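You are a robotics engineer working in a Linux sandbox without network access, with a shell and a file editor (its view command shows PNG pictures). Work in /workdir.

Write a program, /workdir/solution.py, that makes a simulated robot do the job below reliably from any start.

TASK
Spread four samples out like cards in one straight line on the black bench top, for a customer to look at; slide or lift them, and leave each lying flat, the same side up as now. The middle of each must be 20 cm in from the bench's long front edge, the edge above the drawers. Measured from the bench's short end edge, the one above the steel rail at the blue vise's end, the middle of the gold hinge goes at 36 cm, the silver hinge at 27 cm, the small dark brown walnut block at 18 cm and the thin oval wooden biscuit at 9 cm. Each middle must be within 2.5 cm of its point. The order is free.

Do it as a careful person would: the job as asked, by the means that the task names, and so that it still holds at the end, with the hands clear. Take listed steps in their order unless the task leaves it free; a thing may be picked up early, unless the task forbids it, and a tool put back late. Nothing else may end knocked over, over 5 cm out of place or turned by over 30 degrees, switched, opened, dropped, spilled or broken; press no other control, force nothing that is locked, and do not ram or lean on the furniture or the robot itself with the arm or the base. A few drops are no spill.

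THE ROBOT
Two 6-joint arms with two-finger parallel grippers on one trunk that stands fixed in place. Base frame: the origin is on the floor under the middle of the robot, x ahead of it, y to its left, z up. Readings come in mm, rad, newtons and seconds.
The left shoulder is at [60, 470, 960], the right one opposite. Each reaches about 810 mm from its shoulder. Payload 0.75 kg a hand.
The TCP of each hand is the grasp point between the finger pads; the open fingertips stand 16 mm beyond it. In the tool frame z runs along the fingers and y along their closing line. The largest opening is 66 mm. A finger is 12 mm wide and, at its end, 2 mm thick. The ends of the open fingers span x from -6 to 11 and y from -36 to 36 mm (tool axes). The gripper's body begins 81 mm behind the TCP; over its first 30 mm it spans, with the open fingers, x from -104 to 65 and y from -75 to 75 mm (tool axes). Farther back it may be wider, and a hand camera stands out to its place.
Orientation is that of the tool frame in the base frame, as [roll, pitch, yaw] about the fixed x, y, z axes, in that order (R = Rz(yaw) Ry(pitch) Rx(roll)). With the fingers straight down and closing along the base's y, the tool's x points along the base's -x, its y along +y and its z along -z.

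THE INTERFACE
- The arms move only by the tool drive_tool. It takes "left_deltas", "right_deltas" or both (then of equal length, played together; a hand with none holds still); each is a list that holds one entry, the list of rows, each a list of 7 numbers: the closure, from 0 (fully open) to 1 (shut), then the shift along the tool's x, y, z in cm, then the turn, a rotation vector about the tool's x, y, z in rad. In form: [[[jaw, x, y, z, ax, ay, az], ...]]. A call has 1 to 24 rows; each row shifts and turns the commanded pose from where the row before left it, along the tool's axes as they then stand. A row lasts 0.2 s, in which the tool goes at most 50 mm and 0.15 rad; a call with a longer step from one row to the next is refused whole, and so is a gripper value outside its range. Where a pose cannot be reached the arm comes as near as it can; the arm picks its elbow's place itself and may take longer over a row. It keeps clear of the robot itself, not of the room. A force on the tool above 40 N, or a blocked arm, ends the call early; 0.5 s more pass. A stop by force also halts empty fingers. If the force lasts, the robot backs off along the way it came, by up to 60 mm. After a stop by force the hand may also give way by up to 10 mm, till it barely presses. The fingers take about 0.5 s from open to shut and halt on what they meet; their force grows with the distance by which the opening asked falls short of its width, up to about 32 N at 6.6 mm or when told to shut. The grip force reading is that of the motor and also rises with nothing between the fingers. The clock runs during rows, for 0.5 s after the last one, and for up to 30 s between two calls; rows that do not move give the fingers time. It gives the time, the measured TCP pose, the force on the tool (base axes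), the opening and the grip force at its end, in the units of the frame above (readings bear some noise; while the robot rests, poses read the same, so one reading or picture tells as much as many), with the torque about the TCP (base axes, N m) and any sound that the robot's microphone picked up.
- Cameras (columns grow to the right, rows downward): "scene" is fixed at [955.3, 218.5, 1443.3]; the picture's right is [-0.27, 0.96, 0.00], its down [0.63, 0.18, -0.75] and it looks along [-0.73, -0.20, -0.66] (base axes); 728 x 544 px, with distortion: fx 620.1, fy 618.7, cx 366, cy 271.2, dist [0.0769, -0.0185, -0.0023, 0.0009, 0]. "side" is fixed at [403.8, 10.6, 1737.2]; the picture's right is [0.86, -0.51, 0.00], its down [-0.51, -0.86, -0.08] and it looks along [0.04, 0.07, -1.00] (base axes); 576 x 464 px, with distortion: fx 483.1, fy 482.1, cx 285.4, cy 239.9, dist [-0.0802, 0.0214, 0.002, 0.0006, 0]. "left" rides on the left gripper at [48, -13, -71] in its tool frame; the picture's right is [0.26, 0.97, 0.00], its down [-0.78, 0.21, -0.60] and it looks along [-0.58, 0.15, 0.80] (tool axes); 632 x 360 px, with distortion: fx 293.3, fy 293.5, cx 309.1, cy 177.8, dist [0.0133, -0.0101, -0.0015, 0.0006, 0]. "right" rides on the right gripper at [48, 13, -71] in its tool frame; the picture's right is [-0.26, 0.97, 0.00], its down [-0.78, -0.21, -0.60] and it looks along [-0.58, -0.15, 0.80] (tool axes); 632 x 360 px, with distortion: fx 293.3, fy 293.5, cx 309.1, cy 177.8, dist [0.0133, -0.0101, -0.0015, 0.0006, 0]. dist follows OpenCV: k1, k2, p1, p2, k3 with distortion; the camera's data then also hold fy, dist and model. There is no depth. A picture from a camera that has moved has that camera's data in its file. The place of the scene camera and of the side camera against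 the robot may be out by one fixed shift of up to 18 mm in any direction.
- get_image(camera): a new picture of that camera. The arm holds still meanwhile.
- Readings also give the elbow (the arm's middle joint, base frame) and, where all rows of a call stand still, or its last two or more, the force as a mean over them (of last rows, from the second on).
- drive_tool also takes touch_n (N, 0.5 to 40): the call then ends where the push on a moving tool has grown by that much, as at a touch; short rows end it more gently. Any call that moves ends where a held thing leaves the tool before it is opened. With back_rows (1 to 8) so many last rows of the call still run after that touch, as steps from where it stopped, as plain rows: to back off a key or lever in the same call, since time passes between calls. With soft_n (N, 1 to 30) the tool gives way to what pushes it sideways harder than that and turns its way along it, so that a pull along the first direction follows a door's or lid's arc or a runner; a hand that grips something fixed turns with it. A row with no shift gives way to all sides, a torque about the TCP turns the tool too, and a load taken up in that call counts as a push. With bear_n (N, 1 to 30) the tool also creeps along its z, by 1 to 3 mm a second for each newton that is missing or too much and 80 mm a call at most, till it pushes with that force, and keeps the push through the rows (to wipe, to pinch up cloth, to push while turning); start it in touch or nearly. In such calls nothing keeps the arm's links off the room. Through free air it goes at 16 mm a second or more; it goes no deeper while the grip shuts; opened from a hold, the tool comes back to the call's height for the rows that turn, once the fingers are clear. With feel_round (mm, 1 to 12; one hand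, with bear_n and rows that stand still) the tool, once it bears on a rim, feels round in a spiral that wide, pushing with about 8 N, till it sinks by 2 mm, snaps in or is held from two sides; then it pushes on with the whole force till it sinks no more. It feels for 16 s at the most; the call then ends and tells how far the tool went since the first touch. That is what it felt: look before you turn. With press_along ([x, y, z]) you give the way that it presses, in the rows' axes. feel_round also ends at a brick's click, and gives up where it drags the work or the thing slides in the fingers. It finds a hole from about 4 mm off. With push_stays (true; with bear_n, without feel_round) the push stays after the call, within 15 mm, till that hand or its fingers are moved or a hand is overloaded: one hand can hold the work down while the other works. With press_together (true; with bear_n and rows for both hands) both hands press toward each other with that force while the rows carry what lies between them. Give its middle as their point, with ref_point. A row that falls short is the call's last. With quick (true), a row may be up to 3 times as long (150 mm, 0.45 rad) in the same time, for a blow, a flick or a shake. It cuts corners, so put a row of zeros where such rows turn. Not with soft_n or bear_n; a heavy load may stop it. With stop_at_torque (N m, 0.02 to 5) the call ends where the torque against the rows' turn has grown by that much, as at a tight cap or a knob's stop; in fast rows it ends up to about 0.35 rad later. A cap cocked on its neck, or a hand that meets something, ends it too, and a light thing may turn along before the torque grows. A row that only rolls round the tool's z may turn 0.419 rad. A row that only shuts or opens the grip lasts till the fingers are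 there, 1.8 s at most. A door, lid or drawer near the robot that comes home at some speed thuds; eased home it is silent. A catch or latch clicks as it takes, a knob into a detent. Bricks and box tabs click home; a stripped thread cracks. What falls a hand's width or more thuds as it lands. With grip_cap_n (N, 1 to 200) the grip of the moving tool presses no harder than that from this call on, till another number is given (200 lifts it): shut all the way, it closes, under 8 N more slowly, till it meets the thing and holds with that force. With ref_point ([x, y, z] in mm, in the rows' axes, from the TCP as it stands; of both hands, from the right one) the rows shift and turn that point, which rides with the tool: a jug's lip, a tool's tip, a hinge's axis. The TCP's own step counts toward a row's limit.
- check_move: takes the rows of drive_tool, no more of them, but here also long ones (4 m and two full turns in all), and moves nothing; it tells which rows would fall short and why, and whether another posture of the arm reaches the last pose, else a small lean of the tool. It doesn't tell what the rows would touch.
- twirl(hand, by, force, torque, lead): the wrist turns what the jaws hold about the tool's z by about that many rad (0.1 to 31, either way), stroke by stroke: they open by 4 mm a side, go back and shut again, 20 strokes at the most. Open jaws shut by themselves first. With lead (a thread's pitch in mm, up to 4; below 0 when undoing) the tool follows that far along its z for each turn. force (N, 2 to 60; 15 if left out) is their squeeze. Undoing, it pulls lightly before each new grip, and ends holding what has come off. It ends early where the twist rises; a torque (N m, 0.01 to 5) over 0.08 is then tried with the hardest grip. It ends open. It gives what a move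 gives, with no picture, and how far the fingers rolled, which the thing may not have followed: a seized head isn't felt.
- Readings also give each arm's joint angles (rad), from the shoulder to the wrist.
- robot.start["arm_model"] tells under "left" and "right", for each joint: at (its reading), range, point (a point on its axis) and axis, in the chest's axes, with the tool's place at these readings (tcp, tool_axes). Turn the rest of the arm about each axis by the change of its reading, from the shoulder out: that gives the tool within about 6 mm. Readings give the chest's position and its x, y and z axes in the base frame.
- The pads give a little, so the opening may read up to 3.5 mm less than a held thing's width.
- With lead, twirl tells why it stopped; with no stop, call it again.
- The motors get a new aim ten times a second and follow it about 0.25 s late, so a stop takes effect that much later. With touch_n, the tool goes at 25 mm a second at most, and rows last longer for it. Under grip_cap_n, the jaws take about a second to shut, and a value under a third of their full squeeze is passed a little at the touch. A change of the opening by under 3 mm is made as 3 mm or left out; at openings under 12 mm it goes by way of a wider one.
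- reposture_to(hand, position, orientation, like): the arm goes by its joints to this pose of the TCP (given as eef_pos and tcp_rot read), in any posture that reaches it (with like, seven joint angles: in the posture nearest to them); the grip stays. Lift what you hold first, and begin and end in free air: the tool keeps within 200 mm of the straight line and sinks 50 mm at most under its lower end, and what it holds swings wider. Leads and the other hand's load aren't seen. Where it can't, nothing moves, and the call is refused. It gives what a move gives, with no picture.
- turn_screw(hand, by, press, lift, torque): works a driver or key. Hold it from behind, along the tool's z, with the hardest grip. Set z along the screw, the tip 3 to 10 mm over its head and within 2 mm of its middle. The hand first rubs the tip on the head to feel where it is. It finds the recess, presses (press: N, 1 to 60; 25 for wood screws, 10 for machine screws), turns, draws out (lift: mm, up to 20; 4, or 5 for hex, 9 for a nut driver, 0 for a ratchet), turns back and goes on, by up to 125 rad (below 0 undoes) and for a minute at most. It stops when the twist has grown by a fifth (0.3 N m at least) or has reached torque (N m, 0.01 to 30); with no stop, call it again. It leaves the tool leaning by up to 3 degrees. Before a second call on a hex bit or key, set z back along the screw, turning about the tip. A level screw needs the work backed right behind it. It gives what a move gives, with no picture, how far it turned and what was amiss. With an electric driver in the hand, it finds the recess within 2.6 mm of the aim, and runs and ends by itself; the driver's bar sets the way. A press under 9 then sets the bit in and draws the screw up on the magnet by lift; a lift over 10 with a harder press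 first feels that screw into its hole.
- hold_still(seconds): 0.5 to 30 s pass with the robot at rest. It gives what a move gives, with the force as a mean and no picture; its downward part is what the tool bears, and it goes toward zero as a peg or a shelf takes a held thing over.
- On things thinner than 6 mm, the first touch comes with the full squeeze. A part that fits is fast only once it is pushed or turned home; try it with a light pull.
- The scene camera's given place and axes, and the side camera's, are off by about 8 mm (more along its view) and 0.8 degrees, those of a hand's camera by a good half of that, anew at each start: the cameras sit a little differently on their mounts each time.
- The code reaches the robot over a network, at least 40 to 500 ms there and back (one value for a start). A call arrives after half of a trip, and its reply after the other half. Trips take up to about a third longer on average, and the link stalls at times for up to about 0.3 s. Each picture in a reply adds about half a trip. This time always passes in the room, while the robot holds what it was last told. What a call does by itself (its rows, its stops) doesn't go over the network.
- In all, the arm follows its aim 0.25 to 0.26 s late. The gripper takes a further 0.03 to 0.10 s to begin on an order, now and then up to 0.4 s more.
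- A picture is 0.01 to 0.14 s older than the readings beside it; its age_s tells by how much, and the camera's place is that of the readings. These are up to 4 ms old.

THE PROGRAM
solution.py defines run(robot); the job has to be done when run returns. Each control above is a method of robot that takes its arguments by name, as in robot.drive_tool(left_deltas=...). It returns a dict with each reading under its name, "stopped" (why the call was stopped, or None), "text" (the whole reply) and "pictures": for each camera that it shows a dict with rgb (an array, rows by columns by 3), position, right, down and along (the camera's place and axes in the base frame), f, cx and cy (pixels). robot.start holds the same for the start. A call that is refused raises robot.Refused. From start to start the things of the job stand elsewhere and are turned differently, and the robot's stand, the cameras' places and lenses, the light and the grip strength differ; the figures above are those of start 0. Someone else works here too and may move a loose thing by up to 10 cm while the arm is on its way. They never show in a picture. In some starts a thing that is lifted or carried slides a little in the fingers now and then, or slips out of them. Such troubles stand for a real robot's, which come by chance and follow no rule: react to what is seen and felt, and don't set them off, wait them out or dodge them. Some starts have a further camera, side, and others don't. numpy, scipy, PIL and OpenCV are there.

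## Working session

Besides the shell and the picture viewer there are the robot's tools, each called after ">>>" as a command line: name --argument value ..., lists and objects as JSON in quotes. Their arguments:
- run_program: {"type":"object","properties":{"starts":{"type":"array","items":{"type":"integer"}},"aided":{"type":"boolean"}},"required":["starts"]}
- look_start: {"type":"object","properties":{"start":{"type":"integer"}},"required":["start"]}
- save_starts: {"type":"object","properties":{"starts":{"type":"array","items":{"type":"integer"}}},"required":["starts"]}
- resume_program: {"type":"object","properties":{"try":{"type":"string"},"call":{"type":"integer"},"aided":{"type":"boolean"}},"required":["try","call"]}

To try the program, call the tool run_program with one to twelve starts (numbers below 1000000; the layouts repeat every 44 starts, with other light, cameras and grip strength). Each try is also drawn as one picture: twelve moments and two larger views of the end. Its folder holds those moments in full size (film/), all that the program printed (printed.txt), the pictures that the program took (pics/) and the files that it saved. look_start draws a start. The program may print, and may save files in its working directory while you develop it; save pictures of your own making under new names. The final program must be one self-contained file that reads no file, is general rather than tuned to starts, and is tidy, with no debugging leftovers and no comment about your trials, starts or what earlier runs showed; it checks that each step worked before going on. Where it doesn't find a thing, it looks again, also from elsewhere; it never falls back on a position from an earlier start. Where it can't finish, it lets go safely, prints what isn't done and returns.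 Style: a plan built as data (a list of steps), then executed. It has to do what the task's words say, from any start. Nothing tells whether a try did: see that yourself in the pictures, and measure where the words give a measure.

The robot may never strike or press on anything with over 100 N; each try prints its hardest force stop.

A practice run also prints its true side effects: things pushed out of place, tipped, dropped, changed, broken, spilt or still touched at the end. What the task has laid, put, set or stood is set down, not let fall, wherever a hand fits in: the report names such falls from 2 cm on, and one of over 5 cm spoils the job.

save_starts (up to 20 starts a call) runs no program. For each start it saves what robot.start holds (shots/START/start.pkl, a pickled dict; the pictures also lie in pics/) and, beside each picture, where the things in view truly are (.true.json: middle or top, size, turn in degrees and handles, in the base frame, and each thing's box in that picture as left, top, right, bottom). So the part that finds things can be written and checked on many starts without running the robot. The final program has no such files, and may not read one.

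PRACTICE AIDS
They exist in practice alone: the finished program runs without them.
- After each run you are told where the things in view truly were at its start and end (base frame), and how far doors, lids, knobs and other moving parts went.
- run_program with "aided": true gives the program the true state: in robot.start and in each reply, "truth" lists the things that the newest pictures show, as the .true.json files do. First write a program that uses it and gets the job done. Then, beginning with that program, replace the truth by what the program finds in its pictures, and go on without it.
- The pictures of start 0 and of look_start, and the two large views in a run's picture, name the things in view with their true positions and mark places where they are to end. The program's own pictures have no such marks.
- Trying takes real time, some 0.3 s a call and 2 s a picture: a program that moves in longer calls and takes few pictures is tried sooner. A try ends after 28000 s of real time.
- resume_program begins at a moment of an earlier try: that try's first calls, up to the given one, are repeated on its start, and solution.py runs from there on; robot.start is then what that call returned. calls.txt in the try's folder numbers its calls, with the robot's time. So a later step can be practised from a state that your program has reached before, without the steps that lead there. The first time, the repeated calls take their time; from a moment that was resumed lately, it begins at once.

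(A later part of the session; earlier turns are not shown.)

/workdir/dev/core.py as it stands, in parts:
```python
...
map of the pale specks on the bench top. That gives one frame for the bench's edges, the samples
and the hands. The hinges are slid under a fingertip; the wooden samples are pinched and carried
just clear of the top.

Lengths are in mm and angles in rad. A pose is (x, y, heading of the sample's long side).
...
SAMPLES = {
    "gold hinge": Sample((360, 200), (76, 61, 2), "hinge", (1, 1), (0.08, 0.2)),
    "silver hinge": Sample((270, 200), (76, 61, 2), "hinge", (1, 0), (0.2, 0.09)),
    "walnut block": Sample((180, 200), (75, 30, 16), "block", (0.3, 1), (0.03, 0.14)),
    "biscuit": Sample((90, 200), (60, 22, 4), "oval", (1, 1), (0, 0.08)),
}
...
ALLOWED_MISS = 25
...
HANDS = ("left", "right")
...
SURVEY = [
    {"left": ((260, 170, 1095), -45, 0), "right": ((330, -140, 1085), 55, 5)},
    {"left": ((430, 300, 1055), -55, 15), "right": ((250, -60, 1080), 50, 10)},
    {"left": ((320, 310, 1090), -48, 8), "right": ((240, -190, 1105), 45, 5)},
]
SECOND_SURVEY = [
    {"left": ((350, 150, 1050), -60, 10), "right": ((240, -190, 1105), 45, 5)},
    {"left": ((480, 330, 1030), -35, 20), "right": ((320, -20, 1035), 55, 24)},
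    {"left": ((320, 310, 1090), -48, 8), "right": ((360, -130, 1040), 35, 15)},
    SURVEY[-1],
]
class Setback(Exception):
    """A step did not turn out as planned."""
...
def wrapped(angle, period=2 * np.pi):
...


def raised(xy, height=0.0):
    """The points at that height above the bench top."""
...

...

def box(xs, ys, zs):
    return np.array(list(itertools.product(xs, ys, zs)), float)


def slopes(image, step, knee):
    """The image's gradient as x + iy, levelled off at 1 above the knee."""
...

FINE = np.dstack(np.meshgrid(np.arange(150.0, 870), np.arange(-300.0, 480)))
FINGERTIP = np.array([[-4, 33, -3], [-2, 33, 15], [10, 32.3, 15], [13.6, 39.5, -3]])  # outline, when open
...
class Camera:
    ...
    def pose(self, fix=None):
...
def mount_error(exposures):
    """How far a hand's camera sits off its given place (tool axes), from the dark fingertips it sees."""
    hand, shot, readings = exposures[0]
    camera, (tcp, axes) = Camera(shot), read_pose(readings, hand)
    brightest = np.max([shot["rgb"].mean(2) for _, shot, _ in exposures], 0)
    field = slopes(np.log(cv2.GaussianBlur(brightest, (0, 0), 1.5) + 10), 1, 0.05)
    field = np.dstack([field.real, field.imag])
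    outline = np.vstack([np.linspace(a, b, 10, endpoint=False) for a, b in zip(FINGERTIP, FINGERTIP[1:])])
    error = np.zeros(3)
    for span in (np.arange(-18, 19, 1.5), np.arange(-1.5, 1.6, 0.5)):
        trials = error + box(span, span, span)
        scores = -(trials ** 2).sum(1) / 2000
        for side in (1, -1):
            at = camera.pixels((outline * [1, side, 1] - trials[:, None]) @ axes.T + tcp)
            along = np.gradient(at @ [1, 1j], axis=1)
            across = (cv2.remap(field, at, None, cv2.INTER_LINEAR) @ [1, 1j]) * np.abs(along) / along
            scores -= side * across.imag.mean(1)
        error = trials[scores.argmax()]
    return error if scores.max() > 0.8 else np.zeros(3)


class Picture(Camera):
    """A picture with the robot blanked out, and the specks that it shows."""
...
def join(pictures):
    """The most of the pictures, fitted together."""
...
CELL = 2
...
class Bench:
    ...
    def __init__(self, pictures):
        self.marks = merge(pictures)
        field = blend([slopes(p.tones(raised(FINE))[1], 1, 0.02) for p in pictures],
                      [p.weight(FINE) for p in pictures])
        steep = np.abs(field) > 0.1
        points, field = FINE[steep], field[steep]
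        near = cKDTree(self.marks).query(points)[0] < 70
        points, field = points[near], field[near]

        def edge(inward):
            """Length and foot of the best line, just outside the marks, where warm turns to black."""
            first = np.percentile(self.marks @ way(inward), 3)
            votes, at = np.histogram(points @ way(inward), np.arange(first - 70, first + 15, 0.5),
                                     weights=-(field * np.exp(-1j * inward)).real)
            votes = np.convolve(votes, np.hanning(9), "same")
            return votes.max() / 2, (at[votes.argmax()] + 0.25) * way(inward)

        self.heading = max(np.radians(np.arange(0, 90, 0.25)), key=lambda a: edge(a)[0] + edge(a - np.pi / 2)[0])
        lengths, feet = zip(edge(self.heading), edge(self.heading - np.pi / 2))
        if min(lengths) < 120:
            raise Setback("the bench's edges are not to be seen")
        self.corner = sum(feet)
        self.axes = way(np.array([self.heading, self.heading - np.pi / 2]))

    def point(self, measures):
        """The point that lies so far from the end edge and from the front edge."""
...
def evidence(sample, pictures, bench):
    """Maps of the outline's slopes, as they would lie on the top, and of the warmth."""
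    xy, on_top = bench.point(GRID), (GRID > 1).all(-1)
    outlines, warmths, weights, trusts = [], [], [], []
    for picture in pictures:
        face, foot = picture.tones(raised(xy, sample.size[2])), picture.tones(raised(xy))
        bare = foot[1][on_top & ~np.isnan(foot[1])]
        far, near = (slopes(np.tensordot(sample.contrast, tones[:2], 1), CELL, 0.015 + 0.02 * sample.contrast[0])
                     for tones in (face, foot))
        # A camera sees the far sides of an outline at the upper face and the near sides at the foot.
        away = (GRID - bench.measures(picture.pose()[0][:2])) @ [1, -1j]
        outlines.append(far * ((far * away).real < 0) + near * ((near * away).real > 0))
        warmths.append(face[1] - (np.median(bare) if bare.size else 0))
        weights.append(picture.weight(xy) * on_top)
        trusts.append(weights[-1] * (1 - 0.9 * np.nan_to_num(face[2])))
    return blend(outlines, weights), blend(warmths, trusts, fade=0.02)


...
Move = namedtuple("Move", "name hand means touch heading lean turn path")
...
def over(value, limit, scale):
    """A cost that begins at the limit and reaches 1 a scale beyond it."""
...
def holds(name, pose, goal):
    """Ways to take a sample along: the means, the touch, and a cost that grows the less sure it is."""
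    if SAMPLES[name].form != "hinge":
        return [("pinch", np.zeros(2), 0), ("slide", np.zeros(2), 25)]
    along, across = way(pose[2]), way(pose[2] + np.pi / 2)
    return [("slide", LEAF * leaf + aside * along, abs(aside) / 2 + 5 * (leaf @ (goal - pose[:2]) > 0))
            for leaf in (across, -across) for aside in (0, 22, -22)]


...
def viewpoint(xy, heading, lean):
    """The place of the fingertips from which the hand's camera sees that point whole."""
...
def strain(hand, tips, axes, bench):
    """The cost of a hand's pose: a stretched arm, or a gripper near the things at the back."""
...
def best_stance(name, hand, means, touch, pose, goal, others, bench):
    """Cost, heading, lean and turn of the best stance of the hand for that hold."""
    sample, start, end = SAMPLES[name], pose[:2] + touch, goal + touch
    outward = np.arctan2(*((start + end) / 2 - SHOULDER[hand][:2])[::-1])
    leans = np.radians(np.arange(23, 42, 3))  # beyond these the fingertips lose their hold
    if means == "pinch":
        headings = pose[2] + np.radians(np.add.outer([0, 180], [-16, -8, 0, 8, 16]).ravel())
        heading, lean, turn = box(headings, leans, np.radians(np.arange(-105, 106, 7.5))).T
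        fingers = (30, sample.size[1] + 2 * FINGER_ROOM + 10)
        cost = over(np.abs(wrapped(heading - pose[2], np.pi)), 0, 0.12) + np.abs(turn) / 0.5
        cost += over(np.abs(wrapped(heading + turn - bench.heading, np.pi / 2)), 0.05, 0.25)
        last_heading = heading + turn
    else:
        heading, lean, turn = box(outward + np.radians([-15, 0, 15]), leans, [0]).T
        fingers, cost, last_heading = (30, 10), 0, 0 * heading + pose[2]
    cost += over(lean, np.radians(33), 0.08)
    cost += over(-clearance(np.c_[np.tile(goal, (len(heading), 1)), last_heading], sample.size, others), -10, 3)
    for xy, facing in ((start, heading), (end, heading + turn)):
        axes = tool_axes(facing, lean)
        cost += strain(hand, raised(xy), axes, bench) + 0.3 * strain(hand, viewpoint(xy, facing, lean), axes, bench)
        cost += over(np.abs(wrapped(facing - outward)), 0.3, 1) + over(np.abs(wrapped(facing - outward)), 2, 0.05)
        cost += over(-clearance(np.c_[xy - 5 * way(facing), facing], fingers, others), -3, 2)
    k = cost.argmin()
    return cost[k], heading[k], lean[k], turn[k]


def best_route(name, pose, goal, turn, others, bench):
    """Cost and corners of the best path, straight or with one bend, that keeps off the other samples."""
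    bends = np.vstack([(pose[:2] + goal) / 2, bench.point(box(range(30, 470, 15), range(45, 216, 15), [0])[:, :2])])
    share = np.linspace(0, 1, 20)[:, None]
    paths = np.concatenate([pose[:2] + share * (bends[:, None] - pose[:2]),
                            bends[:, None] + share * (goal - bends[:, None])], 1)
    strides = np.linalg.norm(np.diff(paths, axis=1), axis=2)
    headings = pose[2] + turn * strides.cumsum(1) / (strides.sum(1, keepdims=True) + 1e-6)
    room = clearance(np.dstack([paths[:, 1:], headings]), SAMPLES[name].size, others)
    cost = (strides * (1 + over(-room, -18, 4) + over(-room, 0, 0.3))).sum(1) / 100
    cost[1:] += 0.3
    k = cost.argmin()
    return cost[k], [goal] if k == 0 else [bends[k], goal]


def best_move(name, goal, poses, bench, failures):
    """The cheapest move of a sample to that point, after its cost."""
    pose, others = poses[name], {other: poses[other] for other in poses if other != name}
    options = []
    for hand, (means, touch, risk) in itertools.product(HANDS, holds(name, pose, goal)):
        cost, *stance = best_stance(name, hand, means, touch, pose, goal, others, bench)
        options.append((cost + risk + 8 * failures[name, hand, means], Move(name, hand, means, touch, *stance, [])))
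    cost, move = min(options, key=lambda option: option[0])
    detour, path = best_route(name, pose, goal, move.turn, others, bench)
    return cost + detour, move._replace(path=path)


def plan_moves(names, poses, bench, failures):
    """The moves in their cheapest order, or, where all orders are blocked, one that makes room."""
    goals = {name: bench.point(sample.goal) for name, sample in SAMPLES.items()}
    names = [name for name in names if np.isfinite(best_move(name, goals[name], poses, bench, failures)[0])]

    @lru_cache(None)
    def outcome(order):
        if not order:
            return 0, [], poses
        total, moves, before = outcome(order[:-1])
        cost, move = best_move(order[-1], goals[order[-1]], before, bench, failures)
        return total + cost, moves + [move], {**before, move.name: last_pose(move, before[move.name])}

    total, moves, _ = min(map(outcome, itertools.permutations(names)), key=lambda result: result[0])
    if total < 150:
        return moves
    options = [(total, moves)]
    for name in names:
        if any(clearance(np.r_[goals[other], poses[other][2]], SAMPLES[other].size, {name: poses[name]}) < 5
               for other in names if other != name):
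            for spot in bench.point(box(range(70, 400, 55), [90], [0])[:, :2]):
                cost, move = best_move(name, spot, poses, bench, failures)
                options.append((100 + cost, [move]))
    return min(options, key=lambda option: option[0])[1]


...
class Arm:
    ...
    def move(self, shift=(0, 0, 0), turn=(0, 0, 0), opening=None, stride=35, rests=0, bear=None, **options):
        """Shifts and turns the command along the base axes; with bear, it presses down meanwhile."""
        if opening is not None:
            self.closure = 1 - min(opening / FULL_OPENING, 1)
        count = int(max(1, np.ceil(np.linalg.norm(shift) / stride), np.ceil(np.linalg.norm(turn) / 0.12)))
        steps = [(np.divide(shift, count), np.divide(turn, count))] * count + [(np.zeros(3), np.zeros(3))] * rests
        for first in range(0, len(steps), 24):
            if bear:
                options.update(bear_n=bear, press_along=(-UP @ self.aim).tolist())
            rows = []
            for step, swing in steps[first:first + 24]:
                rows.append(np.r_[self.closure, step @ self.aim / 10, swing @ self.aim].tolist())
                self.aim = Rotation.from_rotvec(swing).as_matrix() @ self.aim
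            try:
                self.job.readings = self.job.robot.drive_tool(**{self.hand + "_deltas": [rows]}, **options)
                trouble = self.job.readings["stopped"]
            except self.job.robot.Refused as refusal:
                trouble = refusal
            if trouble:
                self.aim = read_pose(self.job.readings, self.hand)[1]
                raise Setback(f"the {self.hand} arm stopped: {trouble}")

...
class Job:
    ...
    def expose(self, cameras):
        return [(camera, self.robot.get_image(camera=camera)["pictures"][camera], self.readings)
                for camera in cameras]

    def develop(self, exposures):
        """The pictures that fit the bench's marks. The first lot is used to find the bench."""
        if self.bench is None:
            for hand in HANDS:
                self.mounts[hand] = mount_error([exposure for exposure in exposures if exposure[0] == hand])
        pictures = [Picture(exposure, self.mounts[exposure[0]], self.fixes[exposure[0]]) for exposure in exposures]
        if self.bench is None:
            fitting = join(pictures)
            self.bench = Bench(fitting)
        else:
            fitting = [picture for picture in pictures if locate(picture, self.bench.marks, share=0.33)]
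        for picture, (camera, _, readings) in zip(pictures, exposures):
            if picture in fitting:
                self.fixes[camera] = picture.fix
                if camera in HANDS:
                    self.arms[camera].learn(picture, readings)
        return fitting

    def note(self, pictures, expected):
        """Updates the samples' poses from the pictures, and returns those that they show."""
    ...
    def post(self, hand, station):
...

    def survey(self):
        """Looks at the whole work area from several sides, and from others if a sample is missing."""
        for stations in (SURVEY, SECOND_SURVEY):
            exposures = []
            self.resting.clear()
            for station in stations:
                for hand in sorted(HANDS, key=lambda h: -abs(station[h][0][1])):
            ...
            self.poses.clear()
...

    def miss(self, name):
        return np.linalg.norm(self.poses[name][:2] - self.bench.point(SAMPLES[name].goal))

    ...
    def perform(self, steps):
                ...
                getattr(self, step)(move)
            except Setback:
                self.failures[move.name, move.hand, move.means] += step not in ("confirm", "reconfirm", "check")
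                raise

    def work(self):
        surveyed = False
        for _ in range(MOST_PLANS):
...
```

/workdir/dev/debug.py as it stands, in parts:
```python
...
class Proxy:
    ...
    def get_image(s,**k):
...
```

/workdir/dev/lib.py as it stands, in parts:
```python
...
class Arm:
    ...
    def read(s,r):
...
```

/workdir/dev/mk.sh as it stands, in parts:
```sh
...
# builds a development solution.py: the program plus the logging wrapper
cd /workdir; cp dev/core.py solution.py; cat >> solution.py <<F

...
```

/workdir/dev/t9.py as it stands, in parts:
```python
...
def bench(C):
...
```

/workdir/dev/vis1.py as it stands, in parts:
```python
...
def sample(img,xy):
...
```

```bash
cd /workdir && awk '/view biscuit/{c++} c==1||c==2' runs/012_start4/trace.txt | head -60 | cut -c1-200; cat dev/lp.py
```

```text
view biscuit right slide [0. 0.] hd 31 ln 35 turn 0 path [[90.0, 200.0]]
  #52 t68 l d(47,-206,202) tip(244.4,-191.5,236.0) hd -46.4 ln 8.6 lvl 1.0 F 9 gap 65.9 gf 0.0
  #53 t70 r d(143,36,-119) tip(-52.5,107.9,100.8) hd 29.7 ln 35.1 lvl 1.1 F 7 gap 66.0 gf 0.1
confirm biscuit
 SEEN[lerisc] g(366,130,46)e(-3,1) s(270,200,-44)e(-3,-0) b(46,134,-44)e(-0,-3) w(178,196,46)e(-3,-1)
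hover biscuit
  #57 t73 r d(70,12,-54) tip(13.2,125.2,38.7) hd 30.8 ln 36.3 lvl 0.4 F 15 gap 0.0 gf 25.8 | T(46.1,136.6,2,-45)
  #58 t74 r d(33,7,-18) tip(46.2,131.8,21.4) hd 30.8 ln 36.7 lvl 0.5 F 15 gap 0.0 gf 26.0 | T(46.1,136.6,2,-45)
reconfirm biscuit
 SEEN[lerisc] g(366,130,46)e(-3,1) b(44,134,-39)e(-2,-3) s(270,200,-44)e(-3,-0) w(178,196,46)e(-3,-1)
touch_down biscuit
  #62 t77 r d(-3,0,-17) tip(46.5,133.2,5.2) hd 30.6 ln 35.4 lvl -0.0 F 14 gap 0.0 gf 25.9 | T(46.1,136.6,2,-45)
  #63 t80 r d(0,0,0) B tip(50.3,133.5,5.1) hd 30.8 ln 36.4 lvl 0.1 F 17 gap 0.0 gf 25.6 | T(46.8,137.3,2,-45)
drag biscuit
  #64 t82 r d(41,65,-0) B tip(88.8,190.5,1.1) hd 31.3 ln 35.9 lvl 0.3 F 24 gap 0.0 gf 25.4 | T(46.1,139.4,2,-47)
withdraw biscuit
  #65 t83 r d(2,-0,47) tip(91.3,197.8,18.3) hd 30.6 ln 37.3 lvl 0.7 F 10 gap 0.0 gf 25.9 | T(46.1,139.4,2,-47)
  #66 t84 r d(1,-0,30) tip(95.3,198.2,47.8) hd 30.7 ln 40.3 lvl 1.2 F 10 gap 0.0 gf 25.8 | T(46.1,139.4,2,-47)
  #67 t86 r d(-98,-23,48) tip(-2.2,176.9,101.3) hd 30.5 ln 36.4 lvl 0.6 F 17 gap 66.0 gf 0.1 | T(46.1,139.4,2,-47)
check biscuit
 SEEN[lerisc] g(366,130,46)e(-3,1) s(270,200,-44)e(-3,-0) w(180,194,46)e(-1,-3) b(44,138,-49)e(-2,-1)
SETBACK check the biscuit does not lie as expected (77 mm off)
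view gold hinge left slide [-12.  12.] hd -28 ln 41 turn 0 path [[360.0, 200.0]]
  #71 t90 r d(-114,-49,186) tip(-170.7,101.0,246.7) hd 45.5 ln 5.4 lvl 0.3 F 8 gap 66.0 gf 0.1
  #72 t92 l d(119,211,-79) tip(328.4,6.0,94.9) hd -30.1 ln 41.6 lvl 0.3 F 9 gap 65.9 gf 0.0
confirm gold hinge
 SEEN[lerisc] g(366,130,46)e(-3,1) b(44,136,-49)e(-2,-3) s(270,200,-44)e(-3,-0) w(178,194,46)e(-3,-3)
hover gold hinge
  #76 t95 l d(35,73,-53) tip(353.8,81.1,39.0) hd -27.6 ln 43.0 lvl -0.3 F 19 gap 0.0 gf 26.2 | T(369.2,129.4,3,-45)
  #77 t96 l d(12,31,-20) tip(364.8,113.2,19.8) hd -27.7 ln 42.7 lvl 0.0 F 21 gap 0.0 gf 25.9 | T(369.2,129.4,3,-45)
reconfirm gold hinge
 SEEN[risc] b(44,136,-49)e(-2,-3) s(270,198,-44)e(-3,-2) w(178,196,46)e(-3,-1) g(366,130,46)e(-3,1)
touch_down gold hinge
  #81 t100 l d(-1,-2,-18) tip(364.8,112.4,4.3) hd -27.8 ln 41.3 lvl 0.1 F 17 gap 0.0 gf 26.2 | T(369.2,129.4,3,-45)
  #82 t102 l d(0,0,0) B tip(366.0,115.5,4.2) hd -27.8 ln 42.3 lvl 0.0 F 15 gap 0.0 gf 26.2 | T(369.9,133.0,3,-45)
drag gold hinge
  #83 t104 l d(-6,67,-0) B tip(364.0,182.1,3.9) hd -27.6 ln 42.9 lvl -0.0 F 27 gap 0.0 gf 25.9 | T(369.7,199.5,3,-44)
withdraw gold hinge
  #84 t105 l d(0,2,44) tip(361.7,182.3,5.3) hd -27.5 ln 42.7 lvl 0.1 F 33 gap 0.0 gf 26.0 | T(369.7,199.5,3,-44)
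  #85 t106 l d(0,2,43) tip(362.6,185.8,44.0) hd -27.5 ln 45.8 lvl 0.0 F 10 gap 0.0 gf 25.9 | T(369.7,199.5,3,-44)
  #86 t107 l d(0,0,10) tip(361.9,187.0,51.6) hd -27.9 ln 46.2 lvl -0.1 F 10 gap 0.0 gf 26.0 | T(369.7,199.5,3,-44)
  #87 t109 l d(-37,-102,45) tip(327.4,87.0,107.7) hd -27.4 ln 42.9 lvl 0.1 F 20 gap 65.7 gf 0.1 | T(369.7,199.5,3,-44)
check gold hinge
 SEEN[lerisc] g(366,198,46)e(-4,-1) b(44,136,-49)e(-2,-3) s(270,200,-44)e(-3,-0) w(178,194,46)e(-3,-3)
view biscuit right slide [0. 0.] hd 31 ln 35 turn 0 path [[90.0, 200.0]]
  #91 t113 l d(-33,-218,204) tip(242.3,-191.2,241.8) hd -46.2 ln 8.1 lvl 1.7 F 13 gap 65.7 gf 0.2
  #92 t115 r d(148,40,-121) tip(-52.8,111.1,101.2) hd 30.0 ln 35.3 lvl 1.0 F 8 gap 66.0 gf 0.0
confirm biscuit
 SEEN[lerisc] s(270,200,-44)e(-3,-0) g(366,198,46)e(-4,-1) b(46,136,-44)e(-0,-3) w(178,196,46)e(-3,-1)
hover biscuit
  #96 t118 r d(70,11,-54) tip(13.1,127.8,39.5) hd 30.5 ln 36.2 lvl 0.4 F 14 gap 0.0 gf 25.5 | T(46.1,139.4,2,-47)
  #97 t119 r d(33,7,-18) tip(44.8,134.4,21.0) hd 30.4 ln 36.4 lvl 0.6 F 16 gap 0.0 gf 25.4 | T(46.1,139.4,2,-47)
reconfirm biscuit
 SEEN[lerisc] b(44,136,-44)e(-2,-3) g(366,198,46)e(-4,-1) s(270,200,-44)e(-3,-0) w(178,196,46)e(-3,-1)
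touch_down biscuit
  #101 t122 r d(-3,0,-17) tip(45.5,136.0,5.3) hd 30.3 ln 35.7 lvl -0.1 F 14 gap 0.0 gf 25.9 | T(46.1,139.4,2,-47)
  #102 t125 r d(0,0,0) B tip(49.9,135.6,4.8) hd 30.3 ln 36.8 lvl 0.3 F 10 gap 0.0 gf 25.7 | T(46.8,140.1,2,-47)
drag biscuit
  #103 t127 r d(41,64,-0) B tip(87.4,191.1,1.3) hd 30.9 ln 36.0 lvl 0.4 F 23 gap 0.0 gf 25.5 | T(46.8,141.5,2,-48)
withdraw biscuit
import sys,pickle,cv2,numpy as np
# lp.py cols scale run:step:cam:max ...
ims=[]; cols=int(sys.argv[1]); sc=float(sys.argv[2])
for spec in sys.argv[3:]:
    d,step,cam,sl=spec.split(':'); a,b=map(int,sl.split('-'))
    L=[e for e in pickle.load(open(f'/workdir/runs/{d}/log.pkl','rb'))['log'] if e['kind']=='pic' and step in e['step'] and cam in e['cam']][a:b]
    for e in L:
        im=cv2.resize(e['shot']['rgb'][:,:,::-1],(int(632*sc),int(360*sc)),interpolation=cv2.INTER_AREA)
        cv2.putText(im,f"{d[4:]} {e['step']} {e['cam']} t{e['readings']['time']:.0f}",(5,int(350*sc)),0,0.55,(0,255,255),1); ims.append(im)
while len(ims)%cols: ims.append(np.zeros_like(ims[0]))
cv2.imwrite('/workdir/dev/m1.png',np.vstack([np.hstack(ims[i:i+cols]) for i in range(0,len(ims),cols)]))
```

```bash
cd /workdir && python - <<'E'
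s=open('dev/core.py').read()
def rep(a,b,n=1):
    global s
    assert s.count(a)==n,(a,s.count(a)); s=s.replace(a,b)
rep('''    if SAMPLES[name].form != "hinge":
        return [("pinch", np.zeros(2), 0), ("slide", np.zeros(2), 25)]
''','''    if SAMPLES[name].form == "oval":
        return [("pinch", np.zeros(2), 0)]
    if SAMPLES[name].form == "block":
        return [("pinch", np.zeros(2), 0), ("slide", np.zeros(2), 15)]
''')
rep('''            except Setback:
                self.failures[move.name, move.hand, move.means] += step not in ("confirm", "reconfirm", "check")
                raise
''','''            except Setback:
                arrived = step == "check" and move.name in self.poses and self.miss(move.name) < ALLOWED_MISS
                if not arrived and step not in ("confirm", "reconfirm"):
                    self.failures[move.name, move.hand, move.means] += 1
                raise
''')
open('dev/core.py','w').write(s)
E
export OMP_NUM_THREADS=1; python dev/t9.py & python dev/t4.py | grep -n "w . SL\|c[2-9][0-9]"; wait; awk 'length>112 {print FILENAME": "FNR": "length}' dev/core.py; python -m pyflakes dev/core.py 2>&1 | head
```

```text
gold hinge inf 0.000 >100 0.000 >40 0.002 [ 3.  9. 17.]
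    [ 75.   4. 365. 228.  72.]
    [ 24.   4. 332. 203.  23.]
    [ 19.   4. 461. 166.  51.]
    [ 15.  34. 439. 193.  54.]
    [ 15.   3. 258. 254.  35.]
    [ 12.  23. 404.  63.  52.]
silver hinge inf 0.000 >100 0.000 >40 0.000 [ 2.  9. 13.]
    [ 16.  10. 173. 244. -38.]
    [ 13.   4. 314.  46. -57.]
    [ 13.  10. 163. 242. -18.]
    [ 11.  23. 278. 104. -42.]
    [ 11.  35. 126.  83. -34.]
    [ 11.   6. 219. 156. -24.]
biscuit inf 0.000 >100 0.000 >40 0.008 [ 3.  9. 38.]
    [ 60.   4.  51. 220. -68.]
    [ 44.   7.  80. 211. -74.]
    [ 40.  37.  84. 261. -33.]
    [ 19.   4.  52. 195. -72.]
    [ 14.  35. 146.  59. -42.]
    [ 12.   2.  71. 135. -57.]
walnut block inf 0.000 >100 0.000 >40 0.015 [ 6. 16. 41.]
    [ 59.  35.  57. 238.  41.]
    [ 56.  39.  98. 257.  72.]
    [ 44.  30. 111. 260.  53.]
    [ 36.  30.  54. 253.  49.]
    [ 29.  31. 128. 212.  53.]
    [ 20.  34. 167. 227.  35.]
30:29 2.2 | g l SL17- p1 c1 | s l SL17- p1 c1 | w l SL0- p1 c16 | b l s0 t0 p1 c1 
35:34 2.6 | g l SL17- p1 c4 | s l SL17- p1 c3 | w l SL0- p1 c17 | b l s0 t0 p1 c2 
dev/core.py: 415: 113
dev/core.py: 437: 113
dev/core.py: 553: 116
dev/core.py: 554: 114
dev/core.py: 562: 116
dev/core.py: 581: 116
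dev/core.py: 658: 114
dev/core.py: 743: 115
python3.13: No module named pyflakes
```

```bash
cd /workdir && python - <<'E'
import re,glob,numpy as np
for d in sorted(glob.glob('runs/01[012]*')):
    E={k:[] for k in 'gswb'}
    for l in open(d+'/trace.txt'):
        if 'SEEN' in l:
            for k,a,b in re.findall(r' ([gswb])\([^)]*\)e\((-?\d+),(-?\d+)\)',l): E[k].append((int(a),int(b)))
    print(d[5:],' '.join(f"{k}{np.round(np.median(v,0),1)}" for k,v in E.items()), [l for l in open(d+'/trace.txt') if 'FINAL' in l][0][:120])
E
```

```text
010_start14 g[-2. -1.] s[-2.  0.] w[-3. -1.] b[-1.  -1.5] FINAL g(3.1,-0.0) yaw -46 s(4.4,0.7) yaw 45 w(1.8,2.1) yaw -61 b(4.2,2.1) yaw -43 [1, 1, 1, 1] calls 280 mounts [-1.   2
010_start19 g[0. 0.] s[0. 0.] w[0. 0.] b[0. 0.] FINAL g(5.0,0.7) yaw -45 s(-3.3,1.0) yaw 18 w(-64.6,-183.1) yaw -45 b(-51.7,-176.8) yaw -45 [2, 1] calls 334 mounts [-6.
010_start23 g[2. 0.] s[0. 1.] w[1. 1.] b[3. 1.] FINAL g(5.0,-1.3) yaw -45 s(-2.7,1.6) yaw 45 w(1.8,0.2) yaw -60 b(-1.5,-4.0) yaw -158 [1, 1, 1, 2] calls 176 mounts [ 1.
010_start29 g[-4. -3.] s[-2. -3.] w[-3. -3.] b[ 0. -5.] FINAL g(0.0,6.1) yaw -45 s(-2.0,3.6) yaw 46 w(4.0,6.2) yaw -61 b(-1.5,6.9) yaw -45 [1, 1, 1, 1] calls 123 mounts [-0.5 -
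010_start34 g[0. 0.] s[1. 0.] w[ 0.  -0.5] b[ 1.  -0.5] FINAL g(1.9,0.7) yaw -46 s(1.8,0.0) yaw 45 w(2.0,1.4) yaw -43 b(4.4,2.8) yaw -36 [1, 1, 1, 2] calls 156 mounts [  7.5   
010_start35 g[-3. -2.] s[-3. -3.] w[-4. -5.] b[-2. -2.] FINAL g(-12.4,-0.8) yaw -69 s(0.7,1.6) yaw 45 w(2.3,4.5) yaw -68 b(3.2,1.6) yaw -29 [7, 2, 1, 1] calls 284 mounts [2. 5.
010_start6 g[ 0. -1.] s[-1. -2.] w[-1.5 -1.5] b[-1.  1.] FINAL g(1.5,1.6) yaw -46 s(-2.2,0.5) yaw 46 w(2.3,0.2) yaw -68 b(1.8,-4.0) yaw -29 [1, 1, 1, 1] calls 127 mounts [-6.5  
010_start9 g[ 0. -1.] s[ 0.5 -1. ] w[-1. -1.] b[ 1. -1.] FINAL g(3.3,0.7) yaw -46 s(5.0,-1.8) yaw 31 w(2.0,2.8) yaw -129 b(2.2,0.7) yaw -45 [1, 2, 1, 2] calls 183 mounts [-0.5  
011_start14 g[-3. -1.] s[-2. -2.] w[-2. -2.] b[-1. -1.] FINAL g(4.5,1.4) yaw -46 s(3.7,0.0) yaw 45 w(2.5,2.8) yaw -61 b(-0.1,3.6) yaw -46 [1, 1, 1, 1] calls 143 mounts [-1.   1
011_start19 g[1. 0.] s[-1. -1.] w[1. 0.] b[ 0. -3.] FINAL g(6.4,0.7) yaw -45 s(-1.3,0.7) yaw 45 w(0.4,0.7) yaw 40 b(-2.9,3.6) yaw -43 [1, 2, 1, 1] calls 178 mounts [-6.5 -1
011_start35 g[-1. -3.] s[-1. -1.] w[ 0. -4.] b[ 1. -2.] FINAL g(4.3,0.9) yaw -43 s(-1.4,1.4) yaw 47 w(0.9,1.6) yaw -67 b(-1.7,0.9) yaw -153 [1, 1, 1, 2] calls 176 mounts [2. 5.
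011_start47 g[-2. -1.] s[-1. -2.] w[-1. -1.] b[-1. -1.] FINAL g(-4.2,3.5) yaw -46 s(1.4,1.7) yaw 46 w(3.0,5.7) yaw -136 b(-1.0,5.0) yaw -44 [1, 1, 1, 2] calls 199 mounts [ 0.5 
011_start49 g[-2. -3.] s[-2. -3.] w[-2. -2.] b[-1. -3.] FINAL g(-1.5,2.5) yaw -69 s(-2.7,3.3) yaw 44 w(6.1,-0.7) yaw 40 b(-4.3,0.7) yaw -45 [2, 1, 1, 1] calls 185 mounts [ 2.5 
011_start51 g[-1.  1.] s[-0.5  0. ] w[-1. -1.] b[0. 0.] FINAL g(4.5,-0.5) yaw -44 s(-1.5,-0.2) yaw 46 w(8.0,0.2) yaw -68 b(0.4,0.2) yaw -30 [1, 1, 1, 1] calls 148 mounts [ 0.  
011_start74 g[-2. -2.] s[-2. -2.] w[-1. -2.] b[-1. -3.] FINAL g(1.7,0.5) yaw -46 s(-4.1,4.1) yaw 45 w(3.3,1.2) yaw -61 b(3.5,9.0) yaw -43 [1, 1, 1, 1] calls 144 mounts [ 1.5 -2
011_start9 g[-1.  0.] s[-2.  0.] w[-1.  0.] b[ 1. -1.] FINAL g(4.7,2.1) yaw -46 s(2.5,0.7) yaw 45 w(0.6,2.8) yaw 45 b(-0.6,0.7) yaw -46 [1, 1, 1, 2] calls 196 mounts [-0.5  0.
012_start29 g[-5. -1.] s[-3. -2.] w[-2. -2.] b[ 1. -4.] FINAL g(1.4,4.7) yaw -45 s(-0.5,1.9) yaw 45 w(-2.4,4.1) yaw -44 b(-12.1,-0.9) yaw -54 [1, 1, 2, 3] calls 168 mounts [-2.
012_start30 g[-3. -2.] s[-1. -2.] w[-1. -2.] b[-1. -2.] FINAL g(1.4,1.9) yaw -45 s(-2.8,4.4) yaw 8 w(-6.6,4.1) yaw -45 b(-63.0,-138.1) yaw -97 [1, 1, 2, 7] calls 343 mounts [5.
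012_start34 g[1. 0.] s[ 2. -1.] w[ 1. -1.] b[ 2. -4.] FINAL g(-1.2,-2.2) yaw -45 s(1.1,1.9) yaw 44 w(-5.0,1.4) yaw -43 b(-3.4,-0.7) yaw -43 [1, 1, 2, 1] calls 135 mounts [  7
012_start4 g[-4. -1.] s[-3.  0.] w[-3. -1.] b[-2. -3.] FINAL g(9.7,-0.5) yaw -44 s(3.0,0.5) yaw 46 w(1.1,-3.3) yaw -44 b(-41.1,-49.3) yaw -50 [1, 1, 7, 1] calls 212 mounts [-2
```

```bash
cd /workdir && python - <<'E'
s=open('dev/core.py').read()
def rep(a,b,n=1):
    global s
    assert s.count(a)==n,(a,s.count(a)); s=s.replace(a,b)
a=s.index('    def survey(self):'); b=s.index('    def miss(self, name):')
s=s[:a]+'''    def tour(self, stations):
        """Exposures of the hands' cameras at each station, and of the fixed ones when the arms are away."""
        exposures = []
        self.resting.clear()
        for station in stations:
            for hand in sorted(HANDS, key=lambda h: -abs(station[h][0][1])):
                self.post(hand, station)
            exposures += self.expose(self.cameras if station is stations[-1] else HANDS)
        self.resting.update(HANDS)
        return exposures

    def survey(self):
        """Looks at the whole work area from several sides, and from others if anything is missing."""
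        self.poses.clear()
        for stations in (SURVEY, SECOND_SURVEY):
            if len(self.poses) < len(SAMPLES):
                try:
                    self.note(self.develop(self.tour(stations)), {})
                except Setback as setback:
                    print(f"{setback}; looking again")
        if not self.poses:
            raise Setback("no sample was found")

'''+s[b:]
rep('''        self.heading = max(np.radians(np.arange(0, 90, 0.25)), key=lambda a: edge(a)[0] + edge(a - np.pi / 2)[0])
''','''        headings = np.radians(np.arange(0, 90, 0.25))
        self.heading = max(headings, key=lambda a: edge(a)[0] + edge(a - np.pi / 2)[0])
''')
rep('''        far, near = (slopes(np.tensordot(sample.contrast, tones[:2], 1), CELL, 0.015 + 0.02 * sample.contrast[0])
                     for tones in (face, foot))
''','''        far, near = (slopes(np.tensordot(sample.contrast, tones[:2], 1), CELL, knee) for tones in (face, foot))
''')
rep('''    outlines, warmths, weights, trusts = [], [], [], []
''','''    knee = 0.015 + 0.02 * sample.contrast[0]
    outlines, warmths, weights, trusts = [], [], [], []
''')
rep('''        cost += strain(hand, raised(xy), axes, bench) + 0.3 * strain(hand, viewpoint(xy, facing, lean), axes, bench)
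        cost += over(np.abs(wrapped(facing - outward)), 0.3, 1) + over(np.abs(wrapped(facing - outward)), 2, 0.05)
''','''        cost += strain(hand, raised(xy), axes, bench)
        cost += 0.3 * strain(hand, viewpoint(xy, facing, lean), axes, bench)
        wrist_turn = np.abs(wrapped(facing - outward))
        cost += over(wrist_turn, 0.3, 1) + over(wrist_turn, 2, 0.05)
''')
rep('''    bends = np.vstack([(pose[:2] + goal) / 2, bench.point(box(range(30, 470, 15), range(45, 216, 15), [0])[:, :2])])
''','''    bends = np.vstack([(pose[:2] + goal) / 2, bench.point(box(range(30, 470, 15), range(45, 216, 15)))])
''')
rep('bench.point(box(range(70, 400, 55), [90], [0])[:, :2])','bench.point(box(range(70, 400, 55), [90]))')
rep('''def box(xs, ys, zs):
    return np.array(list(itertools.product(xs, ys, zs)), float)''','''def box(*ranges):
    """Every combination of one value from each range."""
    return np.array(list(itertools.product(*ranges)), float)''')
rep('''        options.append((cost + risk + 8 * failures[name, hand, means], Move(name, hand, means, touch, *stance, [])))
''','''        cost += risk + 8 * failures[name, hand, means]
        options.append((cost, Move(name, hand, means, touch, *stance, path=[goal])))
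''')
rep('''        steps = [(np.divide(shift, count), np.divide(turn, count))] * count + [(np.zeros(3), np.zeros(3))] * rests
''','''        steps = [np.array([shift, turn]) / count] * count + [np.zeros((2, 3))] * rests
''')
rep('''        pictures = [Picture(exposure, self.mounts[exposure[0]], self.fixes[exposure[0]]) for exposure in exposures]
''','''        pictures = [Picture(each, self.mounts[each.camera], self.fixes[each.camera]) for each in exposures]
''')
rep('''mount_error([exposure for exposure in exposures if exposure[0] == hand])''','''mount_error([each for each in exposures if each.camera == hand])''')
rep('''        return [(camera, self.robot.get_image(camera=camera)["pictures"][camera], self.readings)
''','''        return [Exposure(camera, self.robot.get_image(camera=camera)["pictures"][camera], self.readings)
''')
rep('''FINE = np.dstack(''','''Exposure = namedtuple("Exposure", "camera shot readings")
FINE = np.dstack(''')
rep('''np.max([shot["rgb"].mean(2) for _, shot, _ in exposures], 0)''','''np.max([each.shot["rgb"].mean(2) for each in exposures], 0)''')
rep('''and the hands. The hinges are slid under a fingertip; the wooden samples are pinched and carried
just clear of the top.
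''','''and the hands. The hinges are slid under a fingertip; the wooden samples are pinched and carried
just clear of the top. The plan is a list of steps, made anew whenever one of them goes amiss.
''')
rep('"""The cheapest move of a sample to that point, after its cost."""','"""The cost of the cheapest move of a sample to that point, and the move."""')
rep('"""The moves in their cheapest order, or, where all orders are blocked, one that makes room."""','"""Moves of the samples within reach in their cheapest order, or, if all are blocked, one that makes room."""')
open('dev/core.py','w').write(s)
E
awk 'length>112 {print FILENAME": "FNR": "length}' dev/core.py; export OMP_NUM_THREADS=1; python dev/t4.py | head -3
python - <<'E'
import ast,re
src=open('/workdir/dev/core.py').read(); t=ast.parse(src)
names=set()
for n in ast.walk(t):
    if isinstance(n,(ast.FunctionDef,ast.ClassDef)): names.add(n.name)
    if isinstance(n,ast.Name) and isinstance(n.ctx,ast.Store): names.add(n.id)
    if isinstance(n,ast.Attribute) and isinstance(n.ctx,ast.Store): names.add(n.attr)
    if isinstance(n,ast.alias): names.add(n.asname or n.name)
print([n for n in names if len(re.findall(r'\b'+re.escape(n)+r'\b',src))<2])
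E
cp dev/core.py solution.py
```

```text
dev/core.py: 594: 113
0 2.3 | g l SL17- p1 c2 | s l SL17- p1 c2 | w l s8 t75 p1 c8 | b l s0 t0 p1 c3 
1 2.3 | g l SL17- p1 c1 | s l SL17- p2 c3 | w l s0 t82 p1 c7 | b l s0 t0 p1 c4 
2 2.3 | g l SL17- p1 c8 | s l SL17- p1 c10 | b r s0 t15 p1 c6 | w r s0 t-22 p1 c5 
['run']
```

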